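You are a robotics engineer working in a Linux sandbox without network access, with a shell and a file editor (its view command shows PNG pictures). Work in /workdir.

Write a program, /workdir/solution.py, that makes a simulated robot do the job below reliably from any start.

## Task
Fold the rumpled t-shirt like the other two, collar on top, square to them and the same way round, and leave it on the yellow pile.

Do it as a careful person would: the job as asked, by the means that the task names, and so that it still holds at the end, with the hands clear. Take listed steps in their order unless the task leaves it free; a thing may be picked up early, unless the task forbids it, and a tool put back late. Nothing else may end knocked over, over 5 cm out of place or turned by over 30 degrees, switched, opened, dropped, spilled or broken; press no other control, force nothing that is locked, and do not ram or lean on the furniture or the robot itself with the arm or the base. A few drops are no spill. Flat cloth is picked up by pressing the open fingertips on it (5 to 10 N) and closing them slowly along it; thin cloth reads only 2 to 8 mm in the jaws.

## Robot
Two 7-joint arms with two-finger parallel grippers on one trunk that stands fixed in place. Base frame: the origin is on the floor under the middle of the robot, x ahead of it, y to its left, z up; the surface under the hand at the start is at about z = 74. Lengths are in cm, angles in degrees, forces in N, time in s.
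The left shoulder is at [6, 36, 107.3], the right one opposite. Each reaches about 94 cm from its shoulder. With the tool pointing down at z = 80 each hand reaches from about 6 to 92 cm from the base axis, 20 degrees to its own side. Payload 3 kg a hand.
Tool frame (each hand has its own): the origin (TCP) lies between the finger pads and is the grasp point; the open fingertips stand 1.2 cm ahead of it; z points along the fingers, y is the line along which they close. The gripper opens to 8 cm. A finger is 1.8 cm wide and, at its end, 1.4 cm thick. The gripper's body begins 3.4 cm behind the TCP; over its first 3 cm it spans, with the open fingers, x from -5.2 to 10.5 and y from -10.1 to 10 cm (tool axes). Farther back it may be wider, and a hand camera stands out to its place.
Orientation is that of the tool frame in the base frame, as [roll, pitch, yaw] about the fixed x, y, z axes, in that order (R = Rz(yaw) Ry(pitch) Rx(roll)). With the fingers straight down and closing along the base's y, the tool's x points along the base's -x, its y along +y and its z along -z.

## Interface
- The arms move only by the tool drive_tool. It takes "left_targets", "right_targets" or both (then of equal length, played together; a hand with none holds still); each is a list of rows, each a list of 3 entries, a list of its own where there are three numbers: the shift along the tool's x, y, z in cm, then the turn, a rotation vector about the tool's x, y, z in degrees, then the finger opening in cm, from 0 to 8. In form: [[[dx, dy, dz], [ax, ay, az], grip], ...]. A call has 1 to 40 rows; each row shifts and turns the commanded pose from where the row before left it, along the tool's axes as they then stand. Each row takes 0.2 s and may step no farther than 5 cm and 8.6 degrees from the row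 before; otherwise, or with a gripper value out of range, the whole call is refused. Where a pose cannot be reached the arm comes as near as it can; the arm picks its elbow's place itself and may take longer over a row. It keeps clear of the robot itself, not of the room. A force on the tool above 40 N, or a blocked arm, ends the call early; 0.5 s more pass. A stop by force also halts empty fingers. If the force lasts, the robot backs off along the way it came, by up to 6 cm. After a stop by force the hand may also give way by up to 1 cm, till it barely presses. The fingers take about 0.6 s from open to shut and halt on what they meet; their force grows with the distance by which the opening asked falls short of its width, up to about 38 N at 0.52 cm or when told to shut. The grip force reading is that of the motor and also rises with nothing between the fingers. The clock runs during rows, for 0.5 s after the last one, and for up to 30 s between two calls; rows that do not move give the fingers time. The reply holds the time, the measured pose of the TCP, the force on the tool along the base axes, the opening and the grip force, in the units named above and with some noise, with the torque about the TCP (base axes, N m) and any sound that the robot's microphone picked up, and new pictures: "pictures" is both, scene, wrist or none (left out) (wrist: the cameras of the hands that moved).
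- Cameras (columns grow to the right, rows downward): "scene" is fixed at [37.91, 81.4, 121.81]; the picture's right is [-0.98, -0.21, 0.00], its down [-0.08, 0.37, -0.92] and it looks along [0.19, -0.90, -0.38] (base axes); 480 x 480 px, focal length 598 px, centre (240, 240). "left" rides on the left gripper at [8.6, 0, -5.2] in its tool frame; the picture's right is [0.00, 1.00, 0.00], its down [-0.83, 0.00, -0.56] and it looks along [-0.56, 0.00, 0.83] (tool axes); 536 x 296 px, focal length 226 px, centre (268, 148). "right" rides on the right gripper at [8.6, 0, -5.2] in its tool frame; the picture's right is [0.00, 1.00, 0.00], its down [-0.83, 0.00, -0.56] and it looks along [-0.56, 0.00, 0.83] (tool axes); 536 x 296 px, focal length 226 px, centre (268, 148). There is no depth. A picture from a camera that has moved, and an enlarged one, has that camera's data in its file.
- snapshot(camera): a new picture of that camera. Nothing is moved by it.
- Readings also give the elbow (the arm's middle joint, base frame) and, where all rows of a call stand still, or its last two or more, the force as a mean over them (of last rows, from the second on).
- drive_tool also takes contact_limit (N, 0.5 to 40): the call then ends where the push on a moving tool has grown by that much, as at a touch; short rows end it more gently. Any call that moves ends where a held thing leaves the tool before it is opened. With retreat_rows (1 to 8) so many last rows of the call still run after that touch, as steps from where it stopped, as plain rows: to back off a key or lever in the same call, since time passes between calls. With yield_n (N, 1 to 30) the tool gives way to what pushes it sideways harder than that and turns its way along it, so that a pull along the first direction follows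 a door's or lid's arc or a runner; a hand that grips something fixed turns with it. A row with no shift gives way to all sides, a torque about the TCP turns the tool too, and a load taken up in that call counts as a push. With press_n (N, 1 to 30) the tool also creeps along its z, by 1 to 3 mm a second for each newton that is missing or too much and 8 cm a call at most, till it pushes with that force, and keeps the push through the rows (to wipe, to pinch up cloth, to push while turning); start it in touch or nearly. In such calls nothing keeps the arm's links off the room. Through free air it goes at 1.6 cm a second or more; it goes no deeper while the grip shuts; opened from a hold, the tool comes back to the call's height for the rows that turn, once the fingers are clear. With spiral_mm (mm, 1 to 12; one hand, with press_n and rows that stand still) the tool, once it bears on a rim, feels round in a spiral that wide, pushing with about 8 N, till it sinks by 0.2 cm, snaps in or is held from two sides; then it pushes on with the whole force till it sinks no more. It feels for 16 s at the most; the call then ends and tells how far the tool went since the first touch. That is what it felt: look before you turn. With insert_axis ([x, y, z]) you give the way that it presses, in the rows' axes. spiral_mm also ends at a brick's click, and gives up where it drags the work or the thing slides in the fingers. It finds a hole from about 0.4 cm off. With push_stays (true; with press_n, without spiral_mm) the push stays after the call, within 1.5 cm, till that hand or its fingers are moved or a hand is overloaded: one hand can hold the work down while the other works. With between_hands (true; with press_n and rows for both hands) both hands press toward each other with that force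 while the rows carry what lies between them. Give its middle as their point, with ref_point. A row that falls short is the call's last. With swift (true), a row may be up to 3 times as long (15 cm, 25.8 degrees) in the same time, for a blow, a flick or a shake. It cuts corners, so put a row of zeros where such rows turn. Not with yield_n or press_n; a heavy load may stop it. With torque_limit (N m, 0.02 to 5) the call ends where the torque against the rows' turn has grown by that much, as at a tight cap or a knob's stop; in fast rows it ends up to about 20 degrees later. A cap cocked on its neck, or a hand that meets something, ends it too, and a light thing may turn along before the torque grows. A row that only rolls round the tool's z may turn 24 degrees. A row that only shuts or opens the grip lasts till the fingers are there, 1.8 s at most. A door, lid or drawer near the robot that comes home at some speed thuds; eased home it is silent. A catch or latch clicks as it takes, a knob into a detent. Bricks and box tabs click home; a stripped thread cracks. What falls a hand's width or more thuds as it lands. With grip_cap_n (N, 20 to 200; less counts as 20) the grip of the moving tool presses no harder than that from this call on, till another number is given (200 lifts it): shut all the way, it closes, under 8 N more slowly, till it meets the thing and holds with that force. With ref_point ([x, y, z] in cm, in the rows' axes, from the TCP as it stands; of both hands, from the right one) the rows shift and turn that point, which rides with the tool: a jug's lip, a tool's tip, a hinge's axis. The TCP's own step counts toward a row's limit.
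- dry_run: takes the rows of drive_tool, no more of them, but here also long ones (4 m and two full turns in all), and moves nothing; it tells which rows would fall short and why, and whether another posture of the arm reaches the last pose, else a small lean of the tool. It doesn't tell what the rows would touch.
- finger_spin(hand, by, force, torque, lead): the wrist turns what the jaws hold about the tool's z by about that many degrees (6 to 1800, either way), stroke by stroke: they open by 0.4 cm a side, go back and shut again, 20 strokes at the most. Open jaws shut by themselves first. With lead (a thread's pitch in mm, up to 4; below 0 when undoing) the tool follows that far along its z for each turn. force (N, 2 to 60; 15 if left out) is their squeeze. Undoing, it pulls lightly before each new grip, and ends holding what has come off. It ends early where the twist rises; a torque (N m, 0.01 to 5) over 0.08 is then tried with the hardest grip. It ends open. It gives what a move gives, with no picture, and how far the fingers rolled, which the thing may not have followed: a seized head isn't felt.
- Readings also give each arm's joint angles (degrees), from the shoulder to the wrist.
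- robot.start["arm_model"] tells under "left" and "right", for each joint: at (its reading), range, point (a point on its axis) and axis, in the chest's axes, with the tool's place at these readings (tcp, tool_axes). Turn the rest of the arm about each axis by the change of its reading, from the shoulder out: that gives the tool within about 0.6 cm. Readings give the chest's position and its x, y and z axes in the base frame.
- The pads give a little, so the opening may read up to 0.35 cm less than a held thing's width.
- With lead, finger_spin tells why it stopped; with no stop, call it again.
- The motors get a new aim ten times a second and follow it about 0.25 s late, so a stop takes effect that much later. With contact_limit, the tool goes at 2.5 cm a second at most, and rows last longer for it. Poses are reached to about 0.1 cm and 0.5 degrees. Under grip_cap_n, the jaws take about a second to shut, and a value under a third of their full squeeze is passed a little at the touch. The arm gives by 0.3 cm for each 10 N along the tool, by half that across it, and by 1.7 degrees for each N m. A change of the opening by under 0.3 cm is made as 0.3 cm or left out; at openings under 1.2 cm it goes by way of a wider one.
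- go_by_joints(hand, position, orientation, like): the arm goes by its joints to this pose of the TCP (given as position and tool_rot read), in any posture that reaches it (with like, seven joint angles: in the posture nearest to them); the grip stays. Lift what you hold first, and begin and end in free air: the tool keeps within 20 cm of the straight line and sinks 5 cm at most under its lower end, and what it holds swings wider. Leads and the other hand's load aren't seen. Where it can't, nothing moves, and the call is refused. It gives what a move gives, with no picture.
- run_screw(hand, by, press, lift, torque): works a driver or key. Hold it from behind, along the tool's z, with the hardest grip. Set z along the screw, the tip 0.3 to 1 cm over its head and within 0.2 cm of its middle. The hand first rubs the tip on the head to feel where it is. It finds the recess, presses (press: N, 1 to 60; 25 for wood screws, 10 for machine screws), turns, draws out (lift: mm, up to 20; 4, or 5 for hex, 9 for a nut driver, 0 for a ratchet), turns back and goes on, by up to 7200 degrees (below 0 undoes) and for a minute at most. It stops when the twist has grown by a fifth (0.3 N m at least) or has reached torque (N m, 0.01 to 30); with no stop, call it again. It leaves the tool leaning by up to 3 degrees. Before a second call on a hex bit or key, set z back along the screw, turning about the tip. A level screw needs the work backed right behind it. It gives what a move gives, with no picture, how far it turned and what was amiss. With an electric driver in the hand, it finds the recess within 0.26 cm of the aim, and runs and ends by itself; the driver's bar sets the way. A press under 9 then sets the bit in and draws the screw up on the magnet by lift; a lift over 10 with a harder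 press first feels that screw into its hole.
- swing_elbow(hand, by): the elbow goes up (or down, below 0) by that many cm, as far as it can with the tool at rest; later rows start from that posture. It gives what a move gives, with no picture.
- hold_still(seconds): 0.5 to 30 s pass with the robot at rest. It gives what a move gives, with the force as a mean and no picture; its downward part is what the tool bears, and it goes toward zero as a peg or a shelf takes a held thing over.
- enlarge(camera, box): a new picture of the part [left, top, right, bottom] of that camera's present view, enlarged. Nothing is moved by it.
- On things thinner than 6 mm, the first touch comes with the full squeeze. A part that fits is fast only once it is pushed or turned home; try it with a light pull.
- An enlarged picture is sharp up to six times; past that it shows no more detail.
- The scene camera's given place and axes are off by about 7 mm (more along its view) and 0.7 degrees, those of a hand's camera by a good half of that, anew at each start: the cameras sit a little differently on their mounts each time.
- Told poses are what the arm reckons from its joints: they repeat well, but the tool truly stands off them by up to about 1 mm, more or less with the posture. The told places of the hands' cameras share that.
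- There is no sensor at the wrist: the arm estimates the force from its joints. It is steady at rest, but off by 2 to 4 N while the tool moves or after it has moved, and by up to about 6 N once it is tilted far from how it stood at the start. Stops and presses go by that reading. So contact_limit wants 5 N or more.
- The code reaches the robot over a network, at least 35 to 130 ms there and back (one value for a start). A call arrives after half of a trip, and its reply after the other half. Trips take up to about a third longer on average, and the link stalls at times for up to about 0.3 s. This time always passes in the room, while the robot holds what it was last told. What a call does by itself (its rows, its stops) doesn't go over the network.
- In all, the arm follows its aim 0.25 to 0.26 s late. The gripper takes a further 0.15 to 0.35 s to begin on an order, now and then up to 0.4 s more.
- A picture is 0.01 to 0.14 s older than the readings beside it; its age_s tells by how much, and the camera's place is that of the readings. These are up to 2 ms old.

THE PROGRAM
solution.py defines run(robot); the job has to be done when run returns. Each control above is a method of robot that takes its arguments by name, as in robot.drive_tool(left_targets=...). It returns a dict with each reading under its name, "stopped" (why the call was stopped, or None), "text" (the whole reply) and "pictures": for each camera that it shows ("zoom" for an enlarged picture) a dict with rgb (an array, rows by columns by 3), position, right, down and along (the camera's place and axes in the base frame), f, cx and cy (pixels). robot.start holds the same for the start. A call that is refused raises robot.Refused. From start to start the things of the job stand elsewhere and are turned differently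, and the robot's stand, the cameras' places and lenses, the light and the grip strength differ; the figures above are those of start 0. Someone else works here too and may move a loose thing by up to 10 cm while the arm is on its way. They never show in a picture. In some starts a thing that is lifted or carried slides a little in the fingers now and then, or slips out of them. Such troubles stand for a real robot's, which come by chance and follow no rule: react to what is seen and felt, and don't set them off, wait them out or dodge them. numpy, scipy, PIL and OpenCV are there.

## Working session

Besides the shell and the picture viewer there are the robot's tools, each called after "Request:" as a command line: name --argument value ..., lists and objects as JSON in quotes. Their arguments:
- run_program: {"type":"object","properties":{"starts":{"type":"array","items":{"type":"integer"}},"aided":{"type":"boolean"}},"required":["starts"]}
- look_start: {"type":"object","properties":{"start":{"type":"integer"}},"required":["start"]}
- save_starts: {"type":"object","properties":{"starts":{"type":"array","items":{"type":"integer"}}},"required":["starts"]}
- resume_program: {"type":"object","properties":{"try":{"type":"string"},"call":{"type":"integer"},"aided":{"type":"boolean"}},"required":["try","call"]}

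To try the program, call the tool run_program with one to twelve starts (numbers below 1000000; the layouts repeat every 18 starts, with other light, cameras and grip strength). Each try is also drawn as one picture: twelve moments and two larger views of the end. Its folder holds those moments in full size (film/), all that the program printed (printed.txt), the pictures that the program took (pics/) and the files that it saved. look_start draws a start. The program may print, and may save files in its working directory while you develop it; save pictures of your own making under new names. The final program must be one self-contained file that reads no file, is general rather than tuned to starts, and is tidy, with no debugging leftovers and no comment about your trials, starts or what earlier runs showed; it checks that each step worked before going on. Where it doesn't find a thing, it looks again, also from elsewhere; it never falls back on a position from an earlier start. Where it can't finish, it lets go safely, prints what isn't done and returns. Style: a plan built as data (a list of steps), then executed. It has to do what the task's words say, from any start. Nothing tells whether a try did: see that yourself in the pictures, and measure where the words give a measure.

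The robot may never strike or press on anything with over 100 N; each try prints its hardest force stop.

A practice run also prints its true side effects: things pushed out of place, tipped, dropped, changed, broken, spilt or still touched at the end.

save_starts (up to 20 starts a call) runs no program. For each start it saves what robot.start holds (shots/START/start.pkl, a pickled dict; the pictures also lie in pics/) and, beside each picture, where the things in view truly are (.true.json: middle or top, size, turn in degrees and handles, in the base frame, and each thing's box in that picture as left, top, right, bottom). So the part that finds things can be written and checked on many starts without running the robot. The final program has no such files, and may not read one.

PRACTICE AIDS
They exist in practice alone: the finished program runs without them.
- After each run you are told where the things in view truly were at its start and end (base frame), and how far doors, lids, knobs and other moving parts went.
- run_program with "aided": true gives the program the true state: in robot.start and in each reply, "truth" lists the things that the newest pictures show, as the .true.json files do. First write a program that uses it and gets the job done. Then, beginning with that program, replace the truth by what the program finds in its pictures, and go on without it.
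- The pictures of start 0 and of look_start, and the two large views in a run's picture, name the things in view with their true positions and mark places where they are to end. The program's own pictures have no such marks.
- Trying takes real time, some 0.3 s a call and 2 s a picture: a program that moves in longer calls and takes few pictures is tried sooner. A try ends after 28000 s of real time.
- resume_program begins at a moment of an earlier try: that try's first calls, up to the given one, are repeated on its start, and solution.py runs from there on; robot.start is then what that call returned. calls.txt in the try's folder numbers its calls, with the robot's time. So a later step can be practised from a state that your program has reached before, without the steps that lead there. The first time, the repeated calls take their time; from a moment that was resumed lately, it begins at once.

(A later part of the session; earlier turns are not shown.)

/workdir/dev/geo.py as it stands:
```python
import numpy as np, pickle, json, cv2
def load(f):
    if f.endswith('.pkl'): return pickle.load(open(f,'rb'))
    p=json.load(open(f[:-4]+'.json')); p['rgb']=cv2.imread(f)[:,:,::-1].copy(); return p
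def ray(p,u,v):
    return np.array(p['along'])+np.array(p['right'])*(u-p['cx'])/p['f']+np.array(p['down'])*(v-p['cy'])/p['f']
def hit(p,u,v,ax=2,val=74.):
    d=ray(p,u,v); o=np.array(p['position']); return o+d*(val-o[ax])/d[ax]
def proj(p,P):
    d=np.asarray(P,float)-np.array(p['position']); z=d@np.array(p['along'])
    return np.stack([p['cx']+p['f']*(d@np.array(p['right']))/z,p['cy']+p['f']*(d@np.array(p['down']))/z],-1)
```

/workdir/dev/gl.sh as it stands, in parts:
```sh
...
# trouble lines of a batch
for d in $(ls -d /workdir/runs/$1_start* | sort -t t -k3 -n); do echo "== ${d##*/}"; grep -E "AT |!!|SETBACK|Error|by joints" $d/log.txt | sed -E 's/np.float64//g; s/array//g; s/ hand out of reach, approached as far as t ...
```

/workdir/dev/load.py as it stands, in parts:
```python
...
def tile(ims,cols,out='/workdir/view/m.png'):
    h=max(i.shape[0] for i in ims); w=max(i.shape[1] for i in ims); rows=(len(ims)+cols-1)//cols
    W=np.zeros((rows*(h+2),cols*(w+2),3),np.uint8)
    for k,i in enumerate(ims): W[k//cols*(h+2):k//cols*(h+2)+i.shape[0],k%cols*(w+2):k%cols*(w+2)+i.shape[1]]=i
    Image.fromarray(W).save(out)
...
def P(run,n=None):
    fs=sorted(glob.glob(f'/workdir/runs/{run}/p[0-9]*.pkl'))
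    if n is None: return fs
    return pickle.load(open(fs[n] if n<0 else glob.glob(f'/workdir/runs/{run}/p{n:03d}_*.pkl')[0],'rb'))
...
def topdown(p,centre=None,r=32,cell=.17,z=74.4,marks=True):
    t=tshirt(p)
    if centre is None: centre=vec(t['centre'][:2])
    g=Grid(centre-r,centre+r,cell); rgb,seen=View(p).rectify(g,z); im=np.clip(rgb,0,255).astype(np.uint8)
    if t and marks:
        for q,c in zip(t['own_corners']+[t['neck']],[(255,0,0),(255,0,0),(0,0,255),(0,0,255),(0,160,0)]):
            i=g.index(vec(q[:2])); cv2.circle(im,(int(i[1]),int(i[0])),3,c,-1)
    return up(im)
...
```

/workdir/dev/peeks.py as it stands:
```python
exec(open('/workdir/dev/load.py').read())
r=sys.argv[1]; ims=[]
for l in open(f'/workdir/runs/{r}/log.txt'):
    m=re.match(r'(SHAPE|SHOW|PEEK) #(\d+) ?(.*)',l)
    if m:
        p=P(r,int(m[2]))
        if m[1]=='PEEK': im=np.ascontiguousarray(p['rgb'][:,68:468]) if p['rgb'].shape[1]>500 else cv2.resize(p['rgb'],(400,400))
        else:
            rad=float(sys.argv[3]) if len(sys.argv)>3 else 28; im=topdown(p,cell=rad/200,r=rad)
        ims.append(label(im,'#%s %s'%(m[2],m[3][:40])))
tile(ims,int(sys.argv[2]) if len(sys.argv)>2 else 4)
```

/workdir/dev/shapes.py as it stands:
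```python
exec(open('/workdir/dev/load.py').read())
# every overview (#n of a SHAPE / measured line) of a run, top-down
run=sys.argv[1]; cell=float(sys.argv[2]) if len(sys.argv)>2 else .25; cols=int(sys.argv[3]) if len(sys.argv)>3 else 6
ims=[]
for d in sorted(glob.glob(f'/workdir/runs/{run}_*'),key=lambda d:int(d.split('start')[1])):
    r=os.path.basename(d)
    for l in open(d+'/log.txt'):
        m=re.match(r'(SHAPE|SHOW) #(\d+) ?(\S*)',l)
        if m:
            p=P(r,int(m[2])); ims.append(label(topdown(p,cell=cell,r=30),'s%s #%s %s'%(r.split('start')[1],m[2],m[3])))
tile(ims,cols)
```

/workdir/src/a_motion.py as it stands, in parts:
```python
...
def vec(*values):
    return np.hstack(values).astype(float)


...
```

```bash
cd /workdir && for d in 0 1 2 4 5 6 8 9 10 14 15 16; do echo "== $d"; grep -E "^(PAR|STEP|SETBACK|shape|lay |flat\?|diagonal|Traceback|first fold|measure)|!!" runs/027_start$d/log.txt | sed -E 's/array//g; s/np.float64//g; s/([0-9]\.[0-9][0-9])[0-9]+/\1/g' | cut -c1-170 | sed -E "s/\{'left'.*turn/ turn/" ; done | head -330
```

```text
== 0
PAR {'hem_dip': False, 'crease_dip': True, 'until': 160}
STEP find the shirt and the pile #0 0.00
STEP spread the shirt #3 2.00
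STEP lay it flat, face down #31 52.00
shape 0.84 crease -38.58 0.53 angle 127.15 up None
lay [1. 0.]  turn -35.10 to [39.  12
shape 0.82 crease 104.43 12.61 angle -4.95 up True
lay [-1.  0.]  turn -4.95 to [32.7 1
shape 0.90 crease 0 80.00 angle -179.40 up False
flat? [100. 100. 100.] [26.1 26.2]
STEP fold one side in #61 103.90
flat? [100. 100. 100.] [26.1 26.2]
STEP fold the other side in #76 129.60
first fold 0.93 [9.2 9.3 9.4 9.3 9.1 8.9 8.8 8.7 8.7 8.7 8.6] [-0.2 -1.1] -2.51
SETBACK #89 Setback('the edge of the shirt is not where it was')
STEP fold the other side in #94 165.20
first fold 0.93 [9.2 9.4 9.4 9.4 9.3 9.2 9.  8.9 9.  9.  8.8] [ 0.1 -0. ] -0.49
STEP fold it in half #112 198.30
measure -1.25 [44.5 19.9] width 19.36 sides [-0.2 -0.5] [0.7 0.3]
STEP lay it on the pile #124 221.40
measure 0.72 [23.1 19.5] width 19.31 sides [-0.1 -0.2] [0.6 0.1]
STEP check how it lies #141 250.70
== 1
PAR {'hem_dip': False, 'crease_dip': False, 'until': 160}
STEP find the shirt and the pile #0 0.00
STEP spread the shirt #3 1.90
STEP lay it flat, face down #30 49.00
shape 0.94 crease 48.68 -3.97 angle 41.58 up None
lay [1. 0.]  turn -34.11 to [39.  1
shape 0.69 crease 176.54 12.98 angle 7.74 up True
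lay [1. 0.]  turn -1.22 to [39.  12.
   !! #51 ['left hand out of reach, approached as far as the arm can: row 1']
shape 0.76 crease 179.78 13.32 angle 1.12 up True
lay [1. 0.]  turn -5.82 to [39.  12.
   !! #63 ['left hand out of reach, approached as far as the arm can: row 1']
shape 0.77 crease -177.37 13.66 angle -1.57 up True
lay [1. 0.]  turn -8.52 to [39.  12.
   !! #75 ['left hand out of reach, approached as far as the arm can: row 1']
shape 0.76 crease -174.21 13.58 angle 0.63 up True
lay [1. 0.]  turn -6.31 to [39.  12.
   !! #87 ['left hand out of reach, approached as far as the arm can: row 1']
   !! #88 ['right hand out of reach, approached as far as the arm can: row 1']
shape 0.69 crease -174.27 13.09 angle 0.48 up True
SETBACK #94 Undone('time')
STEP spread the shirt #97 178.20
== 2
PAR {'hem_dip': False, 'crease_dip': False, 'until': 160}
STEP find the shirt and the pile #0 0.00
STEP spread the shirt #3 1.20
STEP lay it flat, face down #30 47.60
shape 0.91 crease 48.31 -3.77 angle 44.11 up None
lay [1. 0.]  turn -34.34 to [39.   
shape 0.49 crease 9.47 10.87 angle -14.10 up None
SETBACK #46 Undone('the shirt does not lie flat')
STEP spread the shirt #49 82.80
STEP lay it flat, face down #78 132.30
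shape 0.99 crease 133.89 -3.16 angle -43.06 up None
SETBACK #81 Undone('the shirt does not lie flat')
STEP spread the shirt #84 142.40
STEP lay it flat, face down #111 188.50
== 4
PAR {'hem_dip': False, 'crease_dip': True, 'until': 160}
STEP find the shirt and the pile #0 0.00
STEP spread the shirt #3 1.90
STEP lay it flat, face down #31 56.00
shape 0.31 crease 14.81 -0.67 angle 69.17 up None
SETBACK #34 Undone('the shirt does not lie flat')
STEP spread the shirt #37 64.80
STEP lay it flat, face down #65 113.60
shape 0.87 crease 39.11 -0.40 angle 49.17 up None
SETBACK #68 Undone('the shirt does not lie flat')
STEP spread the shirt #71 123.10
STEP lay it flat, face down #99 171.90
== 5
PAR {'hem_dip': True, 'crease_dip': False, 'until': 160}
STEP find the shirt and the pile #0 0.00
STEP spread the shirt #3 1.90
STEP lay it flat, face down #30 50.60
shape 0.52 crease -126.61 1.04 angle 4.37 up None
SETBACK #33 Undone('the shirt does not lie flat')
STEP spread the shirt #36 59.10
STEP lay it flat, face down #64 107.90
shape 0.78 crease -124.35 1.76 angle -146.40 up None
lay [1. 0.]  turn 26.24 to [39.  
shape 0.67 crease 102.14 13.01 angle -5.40 up True
SETBACK #78 Undone('the shirt does not lie flat')
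STEP spread the shirt #81 136.40
STEP lay it flat, face down #108 182.90
== 6
PAR {'hem_dip': False, 'crease_dip': True, 'until': 160}
STEP find the shirt and the pile #0 0.00
STEP spread the shirt #3 1.40
STEP lay it flat, face down #32 50.50
shape 0.76 crease 179.84 0.09 angle -84.04 up None
SETBACK #35 Undone('the shirt does not lie flat')
STEP spread the shirt #38 59.50
STEP lay it flat, face down #67 112.80
shape 0.67 crease -60.45 0.68 angle 151.20 up None
SETBACK #70 Undone('the shirt does not lie flat')
STEP spread the shirt #73 121.80
   !! #99 ['stopped in row 13 (left hand): the held thing left the tool; the commanded pose is now the measured one']
SETBACK #99 Setback('a move did not arrive: stopped in row 13 (left hand): the held thing left the tool; the commanded pose is now the measured one')
STEP spread the shirt #104 175.00
== 8
PAR {'hem_dip': False, 'crease_dip': False, 'until': 160}
STEP find the shirt and the pile #0 0.00
STEP spread the shirt #3 1.20
STEP lay it flat, face down #30 48.70
shape 0.62 crease -38.44 1.32 angle 123.81 up None
lay [1. 0.]  turn -35.42 to [43.4 11
shape 0.89 crease 99.42 11.58 angle -2.81 up None
lay [-1.  0.]  turn -2.81 to [36.1 1
shape 0.87 crease 0 80.00 angle -178.19 up False
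flat? [100. 100. 100.] [17.1 36. ]
lay [-1.  0.]  turn 1.81 to [36.1 11
shape 0.84 crease 0 80.00 angle -179.25 up False
flat? [100. 100. 100.] [17.5 34.5]
lay [-1.  0.]  turn 0.75 to [36.1 11
shape 0.86 crease 0 80.00 angle -176.20 up False
flat? [100. 100. 100.] [16.8 35.5]
lay [-1.  0.]  turn 3.80 to [36.1 11
shape 0.84 crease 0 80.00 angle -177.92 up False
flat? [100. 100. 100.] [18.  36.8]
SETBACK #106 Undone('time')
STEP spread the shirt #109 187.10
== 9
PAR {'hem_dip': False, 'crease_dip': False, 'until': 160}
STEP find the shirt and the pile #0 0.00
STEP spread the shirt #3 1.20
STEP lay it flat, face down #31 49.20
shape 0.93 crease -37.60 1.40 angle 126.90 up None
lay [1. 0.]  turn -31.77 to [43.4  4
shape 0.90 crease 97.48 9.65 angle -0.56 up None
SETBACK #46 Undone('the shirt does not lie flat')
STEP spread the shirt #49 83.20
STEP lay it flat, face down #78 135.90
shape 0.65 crease -139.47 0.09 angle -130.83 up None
SETBACK #81 Undone('the shirt does not lie flat')
STEP spread the shirt #84 147.20
STEP lay it flat, face down #111 191.40
== 10
PAR {'hem_dip': False, 'crease_dip': False, 'until': 160}
STEP find the shirt and the pile #0 0.00
STEP spread the shirt #3 1.20
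STEP lay it flat, face down #30 47.50
shape 0.82 crease 47.57 -3.55 angle 41.91 up None
lay [1. 0.]  turn -35.96 to [39.   
   !! #39 ['left hand out of reach, approached as far as the arm can: row 1']
shape 0.58 crease 3.03 10.52 angle -2.48 up None
SETBACK #46 Undone('the shirt does not lie flat')
STEP spread the shirt #49 81.10
STEP lay it flat, face down #77 129.80
shape 0.41 crease 140.77 -1.21 angle -64.17 up None
SETBACK #80 Undone('the shirt does not lie flat')
STEP spread the shirt #83 137.60
STEP lay it flat, face down #111 180.00
== 14
PAR {'hem_dip': False, 'crease_dip': False, 'until': 160}
STEP find the shirt and the pile #0 0.00
STEP spread the shirt #3 1.90
STEP lay it flat, face down #31 52.80
shape 0.82 crease 49.23 -2.91 angle 42.50 up None
lay [1. 0.]  turn -27.92 to [39.  1
shape 0.74 crease -160.99 16.24 angle 4.94 up True
lay [ 0. -1.]  turn 83.04 to [22.6
   !! #49 ['left hand out of reach, approached as far as the arm can: row 10 (row 10: the arm would meet the other arm; short by 1.3 cm and 1.0 degrees)']
   !! #56 ['left hand out of reach, approached as far as the arm can: row 1']
shape 0.75 crease -87.92 19.73 angle -97.80 up False
lay [1. 0.]  turn 73.24 to [39.  15.
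   !! #69 ['left hand out of reach, approached as far as the arm can: row 1']
shape 0.80 crease 106.40 15.56 angle -5.31 up True
lay [-1.  0.]  turn -5.31 to [26.3 1
   !! #84 ['right hand out of reach, approached as far as the arm can: row 1']
shape 0.87 crease 0 80.00 angle -178.62 up False
flat? [100. 100. 100.] [53.5 24.4]
SETBACK #90 Undone('time')
STEP spread the shirt #93 167.10
== 15
PAR {'hem_dip': False, 'crease_dip': True, 'until': 160}
STEP find the shirt and the pile #0 0.00
STEP spread the shirt #3 2.10
STEP lay it flat, face down #31 51.30
shape 0.75 crease 177.30 0.60 angle -81.68 up None
SETBACK #33 Undone('the shirt does not lie flat')
STEP spread the shirt #36 59.40
STEP lay it flat, face down #64 110.20
shape 0.95 crease 88.58 8.59 angle 2.68 up None
lay [-1.  0.]  turn 2.68 to [41.3 
shape 0.90 crease 0 80.00 angle 177.90 up False
flat? [100. 100. 100.] [67.6 16.3]
lay [-1.  0.]  turn -2.10 to [41.3
shape 0.86 crease 0 80.00 angle -176.93 up False
flat? [100. 100. 100.] [19.5 28.2]
SETBACK #95 Undone('time')
STEP spread the shirt #98 166.80
== 16
PAR {'hem_dip': False, 'crease_dip': True, 'until': 160}
STEP find the shirt and the pile #0 0.00
STEP spread the shirt #3 1.10
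STEP lay it flat, face down #33 56.00
shape 0.71 crease -1.29 -0.51 angle 88.80 up None
SETBACK #36 Undone('the shirt does not lie flat')
STEP spread the shirt #39 62.90
STEP lay it flat, face down #68 110.90
shape 0.92 crease 45.21 -4.94 angle 45.04 up None
lay [1. 0.]  turn -37.59 to [39.   
shape 0.71 crease -178.37 14.34 angle -0.08 up False
lay [ 0. -1.]  turn 83.10 to [
   !! #91 ['left hand out of reach, approached as far as the arm can: row 1']
   !! #92 ['right hand out of reach, approached as far as the arm can: row 1']
shape 0.78 crease 0 80.00 angle -93.45 up True
SETBACK #98 Undone('time')
STEP spread the shirt #101 176.10
```

```bash
cd /workdir && python3 dev/shapes.py 027 0.3 9 && python3 -c "
from PIL import Image; print(Image.open('view/m.png').size)"
```

```text
(1818, 1827)
```

View /workdir/view/m.png

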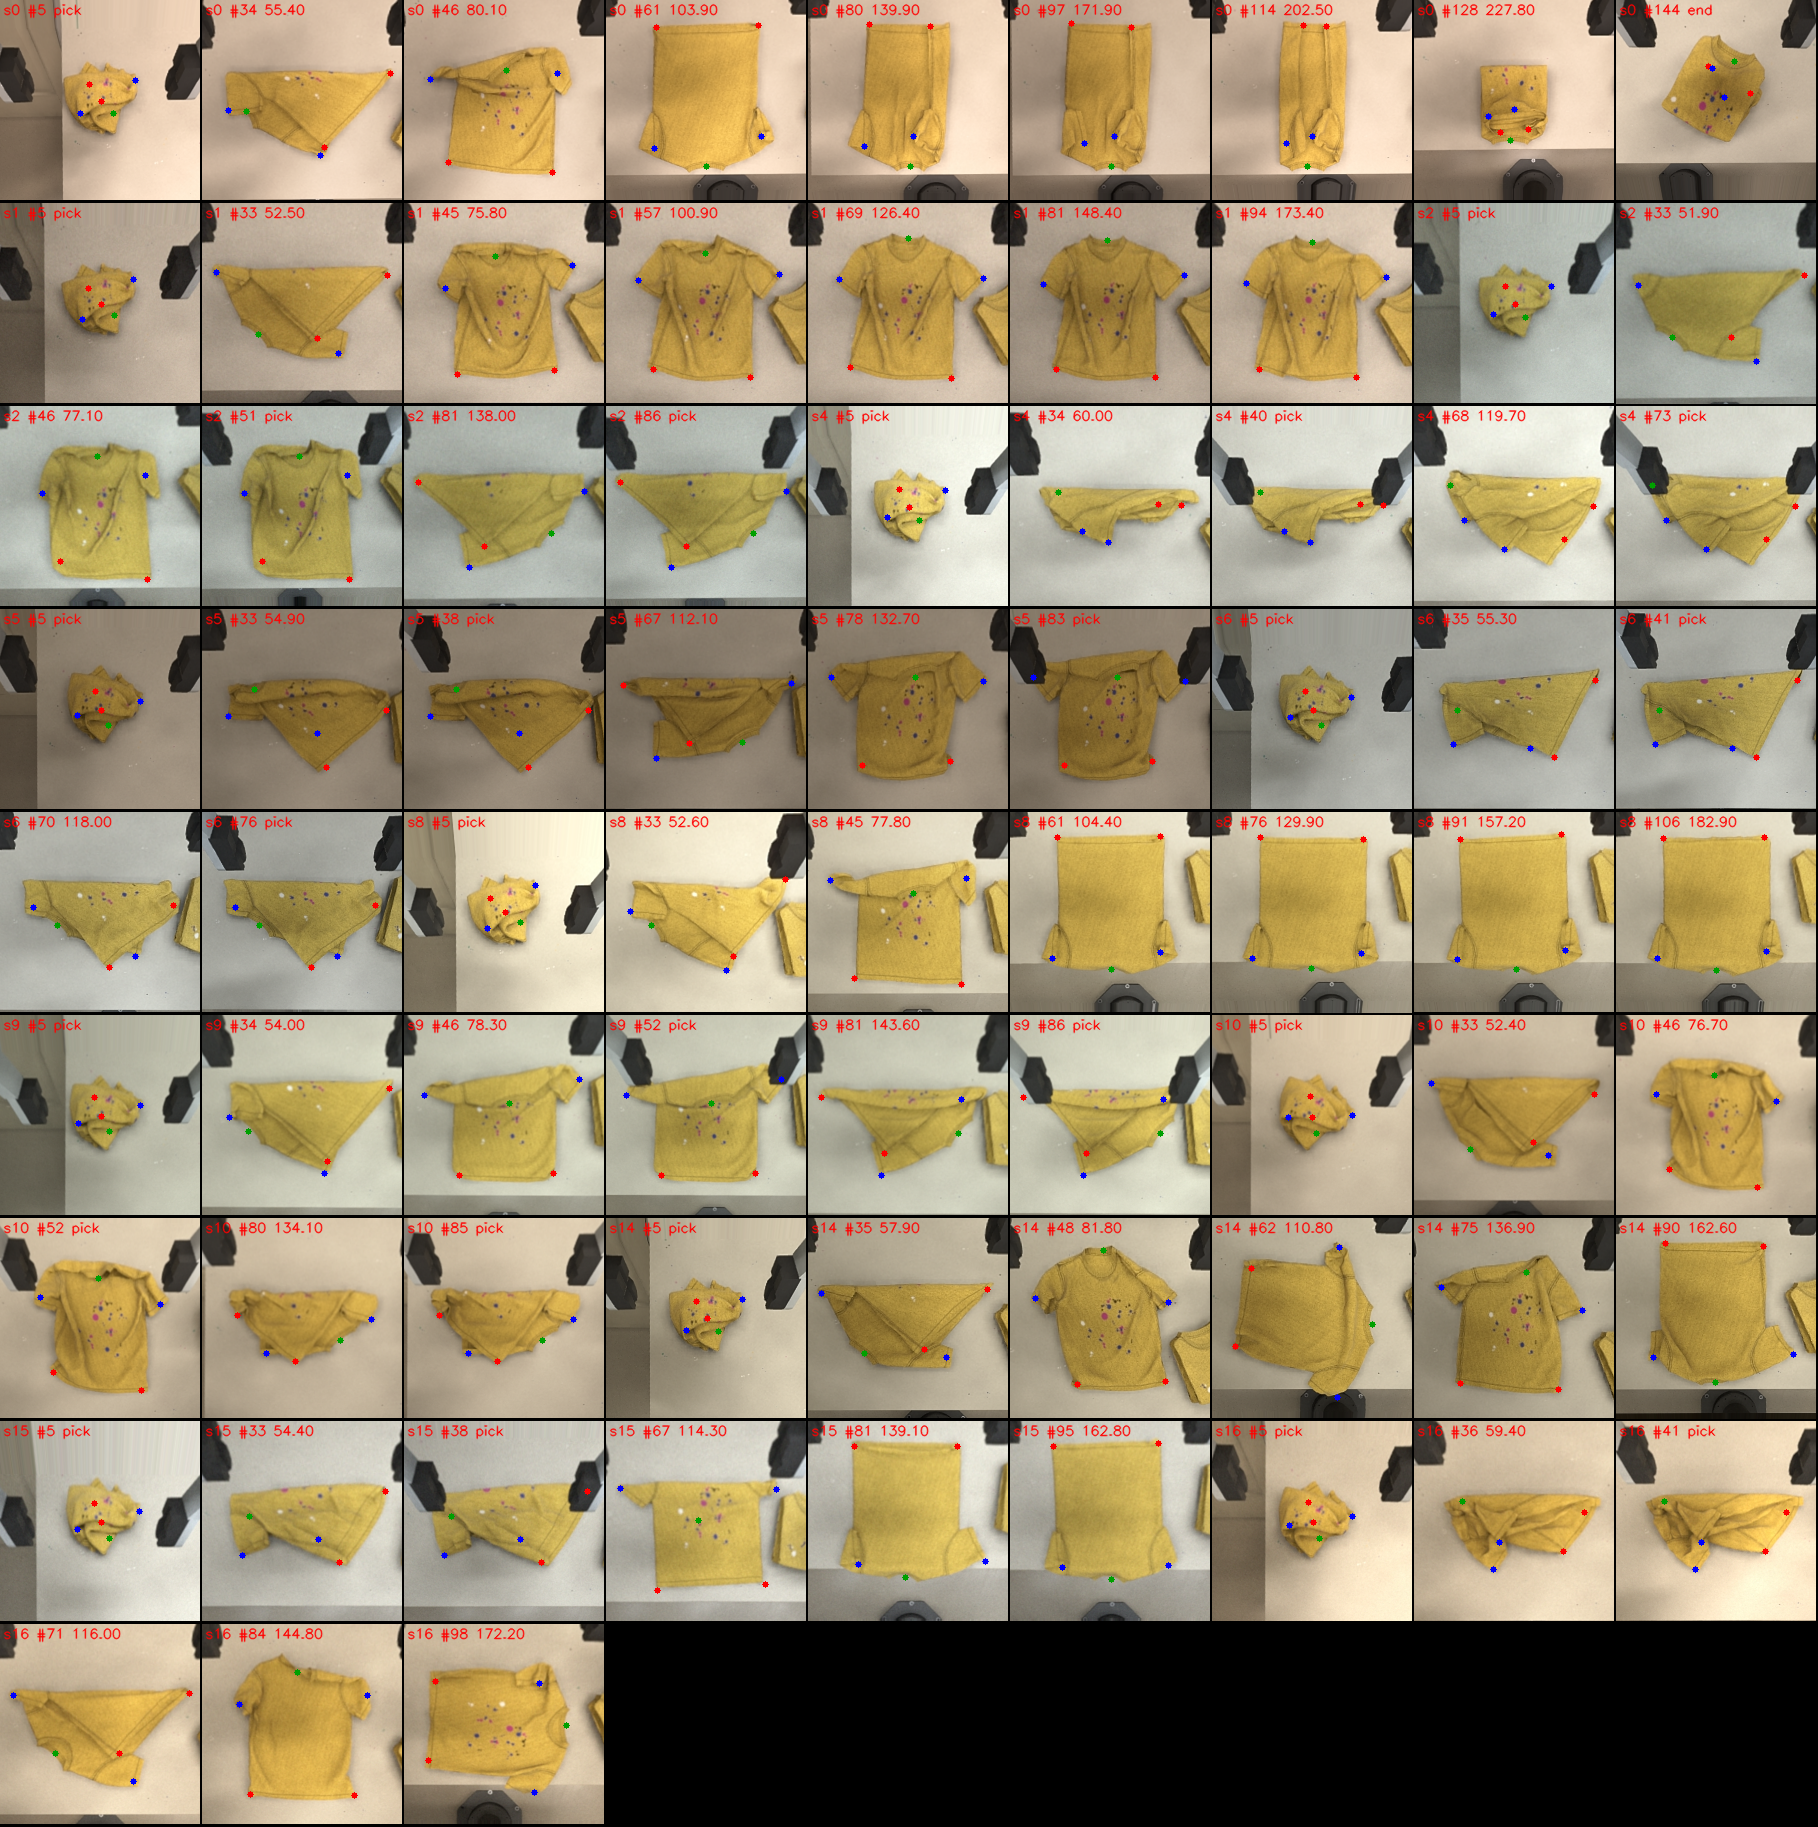

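```bash
cd /workdir && python3 dev/peeks.py 027_start0 5 && grep -vE "touch|hold #|TRUE" runs/027_start0/log.txt | sed -E 's/array//g; s/np.float64//g; s/([0-9]\.[0-9][0-9])[0-9]+/\1/g' | cut -c1-200 | tail -60
```

```text
LOW #24
STEP lay it flat, face down #31 52.00
SHOW #34 55.40
shape 0.84 crease -38.58 0.53 angle 127.15 up None
lay [1. 0.] {'left': ([ 32.3, -20.4]), 'right': ([37.2, 13.4])} {'left': ([59.8, 30.6]), 'right': ([47.9, 13.6])} {'left': -40.01, 'right': 37.15} turn -35.10 to [39.  12.3] 0
PEEK #40 hang
SHOW #46 80.10
print 19.04
shape 0.82 crease 104.43 12.61 angle -4.95 up True
lay [-1.  0.] {'left': ([ 1.2, 14.1]), 'right': ([  1.2, -14.1])} {'left': ([41.6, 28.2]), 'right': ([39.2,  0.1])} {'left': -94.95, 'right': 85.04} turn -4.95 to [32.7 12.3] 0
PEEK #48 left
PEEK #49 right
edge shift [([ 1. , -0.1]), ([ 0.9, -0.1])]
PEEK #55 hang
SHOW #61 103.90
print 0.00
shape 0.90 crease 0 80.00 angle -179.40 up False
flat? [100. 100. 100.] [26.1 26.2]
STEP fold one side in #61 103.90
flat? [100. 100. 100.] [26.1 26.2]
fold side 1 [73.1 -3.8] [41.3 -8. ]
PEEK #64 left
edge shift [([-0. ,  0.6])]
PEEK #70 right
edge shift [([-0. ,  0.3])]
STEP fold the other side in #76 129.60
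SHOW #80 139.90
first fold 0.93 [9.2 9.3 9.4 9.3 9.1 8.9 8.8 8.7 8.7 8.7 8.6] [-0.2 -1.1] -2.51
fold side -1 [72.9 27.2] [39.3 32.8]
PEEK #83 right
edge shift [([0., 0.])]
PEEK #89 left
SETBACK #89 Setback('the edge of the shirt is not where it was')
STEP fold the other side in #94 165.20
SHOW #97 171.90
first fold 0.93 [9.2 9.4 9.4 9.4 9.3 9.2 9.  8.9 9.  9.  8.8] [ 0.1 -0. ] -0.49
fold side -1 [73.1 27.2] [37.1 29.4]
PEEK #100 right
edge shift [([ 0., -0.])]
PEEK #106 left
edge shift [([0. , 0.2])]
STEP fold it in half #112 198.30
SHOW #114 202.50
measure -1.25 [44.5 19.9] width 19.36 sides [-0.2 -0.5] [0.7 0.3]
PEEK #116 left
PEEK #117 right
edge shift [([1.2, 0.4]), ([ 1.4, -0. ])]
STEP lay it on the pile #124 221.40
PILE #126
pile [ 51.3 -29.1] -30.51 [21.6 18.1]
SHOW #128 227.80
measure 0.72 [23.1 19.5] width 19.31 sides [-0.1 -0.2] [0.6 0.1]
PEEK #130 left
PEEK #131 right
edge shift [([0.6, 0.3]), ([ 0.5, -0.3])]
PEEK #138 hang
STEP check how it lies #141 250.70
PILE #144
SHOW #144 end [-12.8 -10.8] [12.7 11.9] [10.8  9. ]
PEEK #145 end
```

View /workdir/view/m.png

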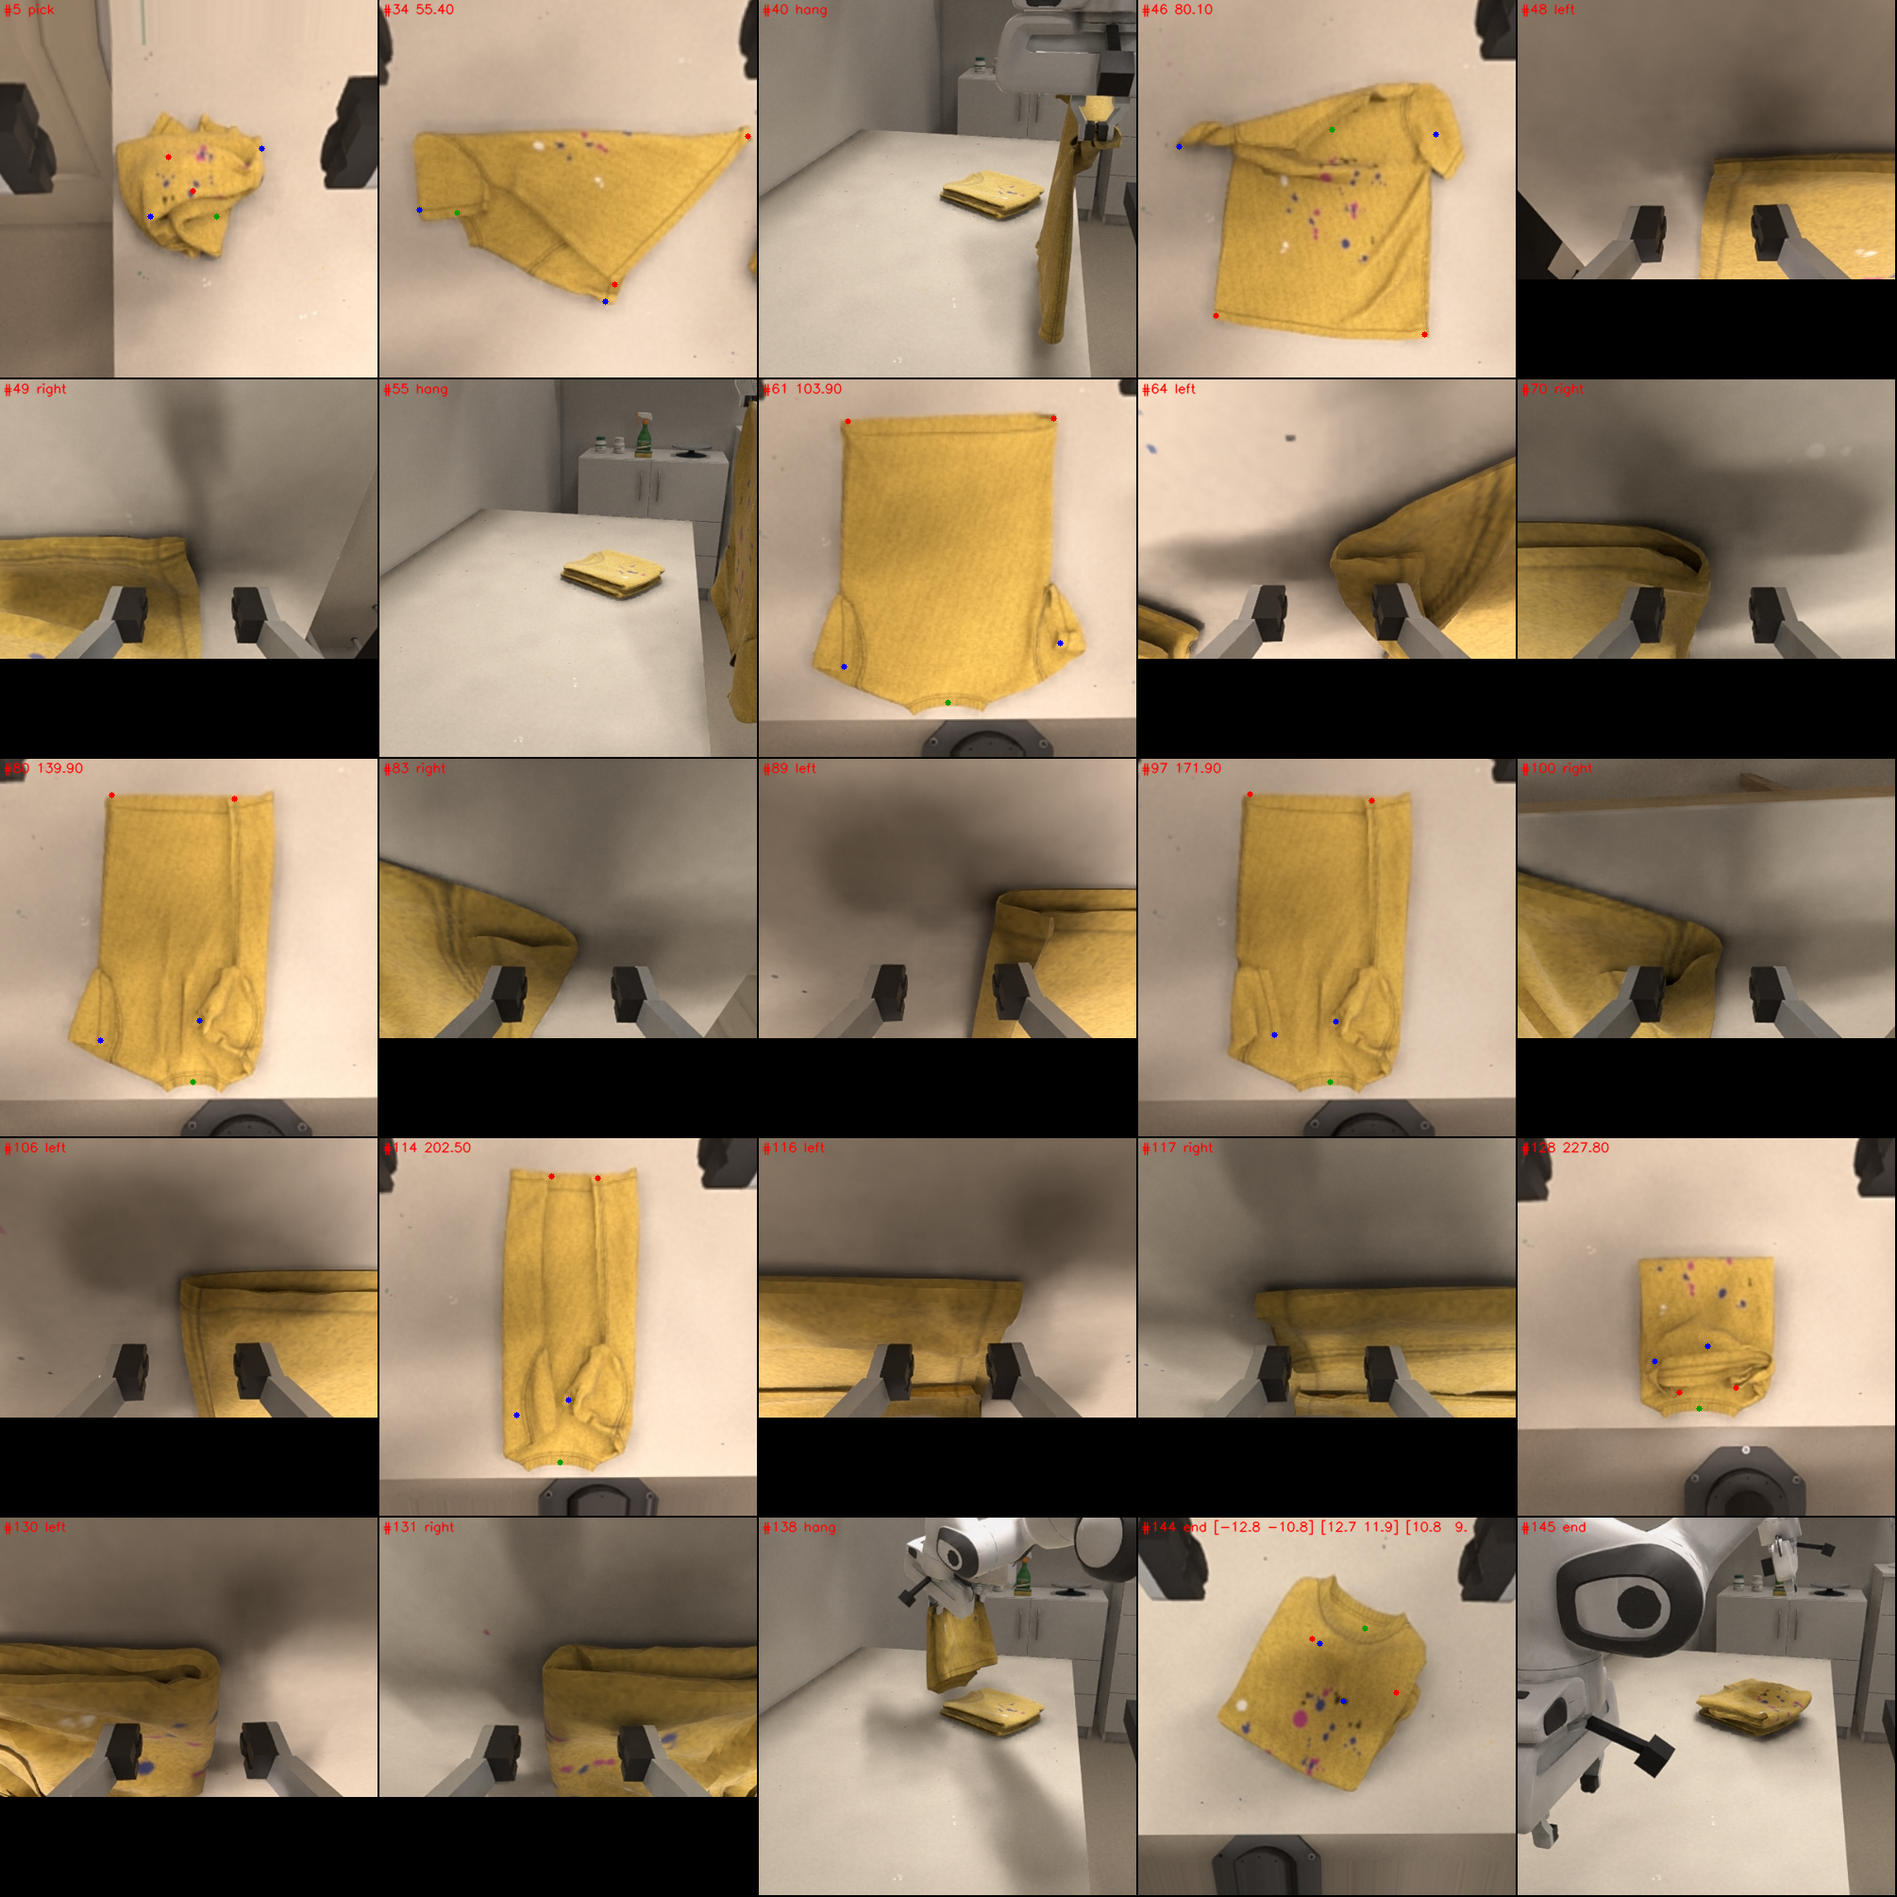

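```bash
cd /workdir && ls runs/027_start0/film | head -30; python3 - <<'E'
exec(open('/workdir/dev/load.py').read())
im=Image.open('runs/027_start0/film.png'); print(im.size)
p=P('027_start0',144); print(p['truth'])
a=topdown(p,centre=vec(51.3,-29.1),r=18,cell=.06,z=79.5)
p2=P('027_start0',128); b=topdown(p2,centre=vec(43,12),r=18,cell=.06,z=75.5)
p3=P('027_start0',126); c=topdown(p3,centre=vec(51.3,-29.1),r=18,cell=.06,z=78)
tile([a,b,c],3)
E
```

```text
00_0s.png
01_21s.png
02_40s.png
03_65s.png
04_80s.png
05_94s.png
06_114s.png
07_138s.png
08_163s.png
09_206s.png
10_244s.png
11_256s.png
(1280, 1000)
[{'name': 'yellow pile', 'top': [52.2, -29.4, 78.0], 'size': [25.0, 29.0], 'yaw': -122.0}, {'name': 'yellow t-shirt', 'centre': [49.5, -27.6, 79.4], 'corners': [[36.7, -31.6, 80.4], [55.3, -40.9, 79.2], [64.6, -24.9, 78.5], [45.7, -14.7, 79.8]], 'top_z': 81.9, 'own_corners': [[59.5, -25.5, 78.4], [51.5, -37.9, 79.4], [50.3, -30.1, 80.0], [58.8, -26.5, 79.5]], 'lies_open': 0.33, 'neck': [61.1, -33.2, 78.3]}, {'name': 'yellow pile', 'centre': [51.5, -29.6, 77.1], 'size': [18.9, 22.9, 2.1], 'yaw': -121.0, 'tilt': 0, 'foot_top_z': [76.1, 78.2]}, {'name': 'folded yellow t-shirt', 'centre': [52.4, -29.3, 75.0], 'size': [18.9, 22.9, 2.1], 'yaw': -123.0, 'tilt': 0, 'foot_top_z': [73.8, 76.2]}]
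```

View /workdir/view/m.png

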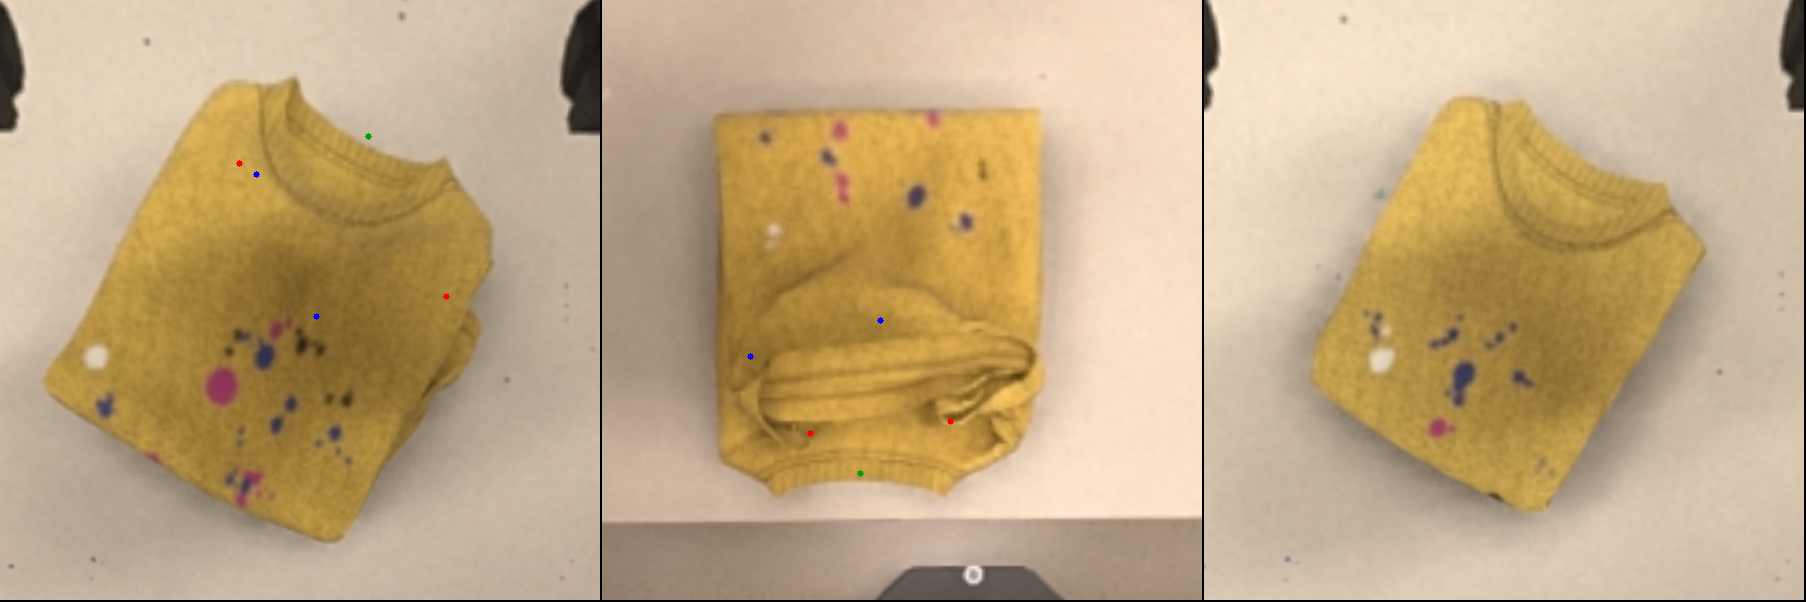

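View /workdir/runs/027_start0/film.png

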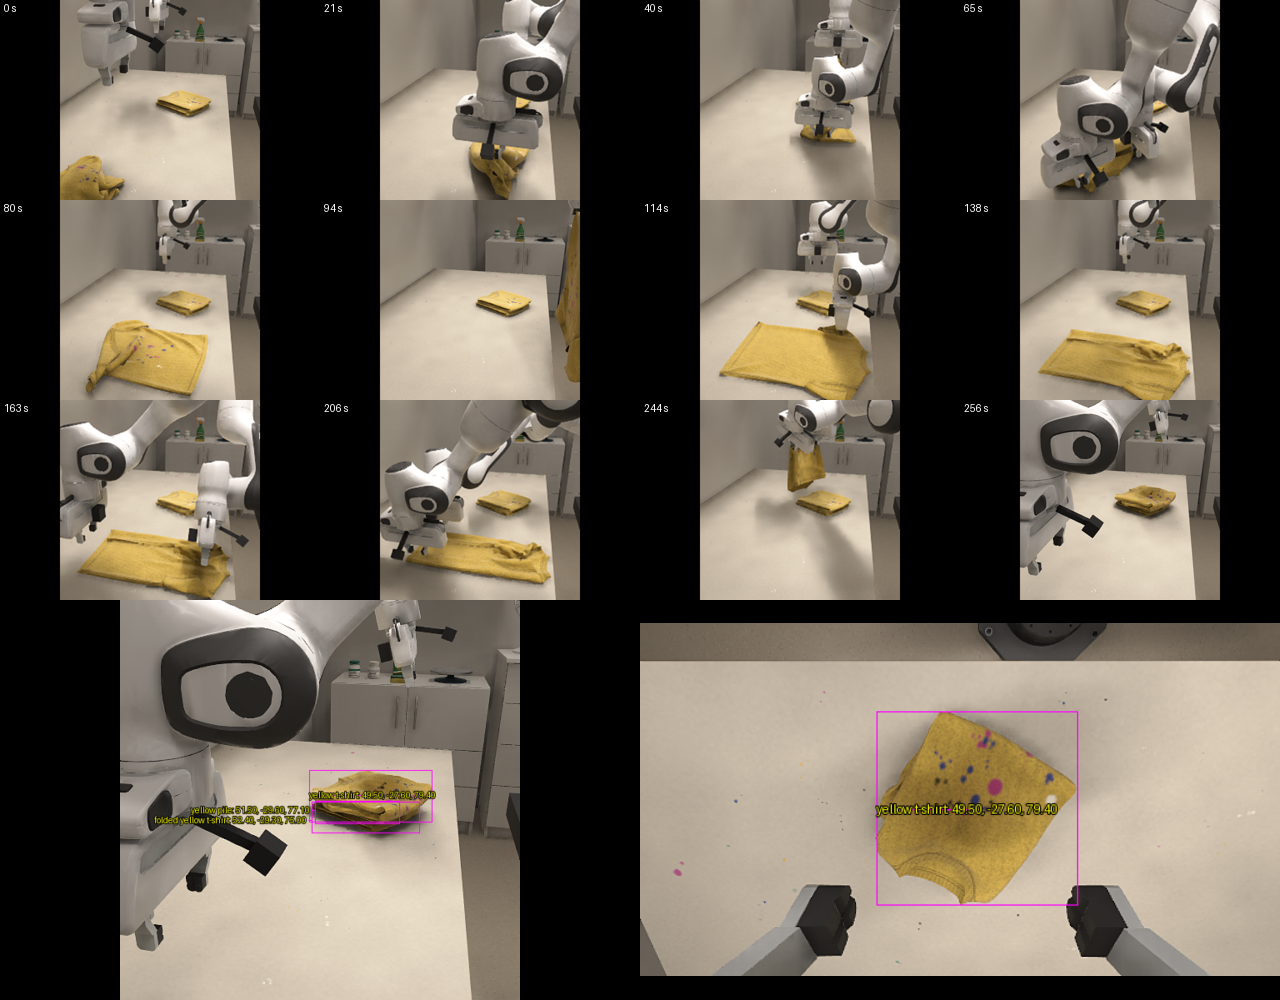

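```bash
cd /workdir
for d in 0 1 2 4 5 6 8 9 10 14 15 16; do echo -n "s$d: "; grep -E "^length|^shape .* None|STEP spread" runs/027_start$d/log.txt | awk '{ if ($1=="length") printf "%s ", $2; else if ($1=="STEP") printf "| "; else printf "[m%s c%s] ", $2,$4 }'; echo; done; cat dev/t3.py
```

```text
s0: | 36.75 48.75 [m0.84 c-38.58] 
s1: | 37.25 51.25 [m0.94 c48.68] | 
s2: | 36.75 48.50 [m0.91 c48.31] [m0.49 c9.47] | 46.00 47.75 [m0.99 c133.89] | 46.75 45.50 
s4: | 47.25 46.50 [m0.31 c14.81] | 39.75 46.50 [m0.87 c39.11] | 47.00 50.50 
s5: | 35.00 45.50 [m0.52 c-126.61] | 41.25 46.75 [m0.78 c-124.35] | 43.50 45.50 
s6: | 38.00 47.50 [m0.76 c179.84] | 46.50 42.50 [m0.67 c-60.45] | 32.50 47.75 | 
s8: | 36.50 48.00 [m0.62 c-38.44] [m0.89 c99.42] | 
s9: | 38.25 47.50 [m0.93 c-37.60] [m0.90 c97.48] | 44.00 46.75 [m0.65 c-139.47] | 46.00 46.50 
s10: | 37.75 50.25 [m0.82 c47.57] [m0.58 c3.03] | 44.50 47.00 [m0.41 c140.77] | 37.00 48.00 
s14: | 36.00 50.75 [m0.82 c49.23] | 
s15: | 36.50 50.00 [m0.75 c177.30] | 45.00 46.00 [m0.95 c88.58] | 
s16: | 47.75 45.75 [m0.71 c-1.29] | 49.00 51.00 [m0.92 c45.21] | 
exec(open('/workdir/dev/load.py').read())
ims=[]; QUIET[0]=1
for r,n in pickle.load(open('/workdir/dev/diag.pkl','rb'))+[('007_start0',-1),('012_start0',-1)]:
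    j=mkjob(r); p=P(r,n) if n>0 else [q for q in (pickle.load(open(f,'rb')) for f in P(r)) if q['position'][2]>120 and q['rgb'].shape[1]>500][-1]
    s=j.shirt_in(View(p)); sh=fit_shape(s)
    print(r,n,'match %.2f'%sh.match)
    if sh.match<.6: continue
    rim=densely(PATTERN)
    for up_,*lists in BY_HEM+BY_SIDE+BY_SHOULDERS:
        out=[]
        for L in lists:
            o=[]
            for point in L:
                fingers = sh.world(point + np.outer(np.linspace(-0.7, 0.7, 5) * JAWS, up_))
                c=[abs(sh.crease.local(point)[1]) > 3.5, s.in_view(fingers).all(), sh.layers(fingers)[1 - sh.flap(point)].max() < -0.3, s.depth(fingers[2])[0] > 0.3, edge_agrees(s, sh, rim[np.linalg.norm(rim - point, axis=1) < 3.5], 1.6) > 0.6]
                o.append(''.join(k for k,v in zip('cvlde',c) if not v) or 'OK')
            out.append(','.join(o))
        print('   ',up_,' | '.join(out))
        firsts, seconds = ([p for p in points if lies_free(s, sh, p, up_)] for points in lists)
        for a,b in itertools.product(firsts[:1],seconds[:1]):
            for h in (Holds(sh,up_,a,b),Holds(sh,up_,b,a)):
                print('        turn %.0f'%h.turn, {k:(h.places[k],round(h.yaws[k]),round(pinching(k,h.places[k],h.yaws[k])[1],1)) for k in HANDS})
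```

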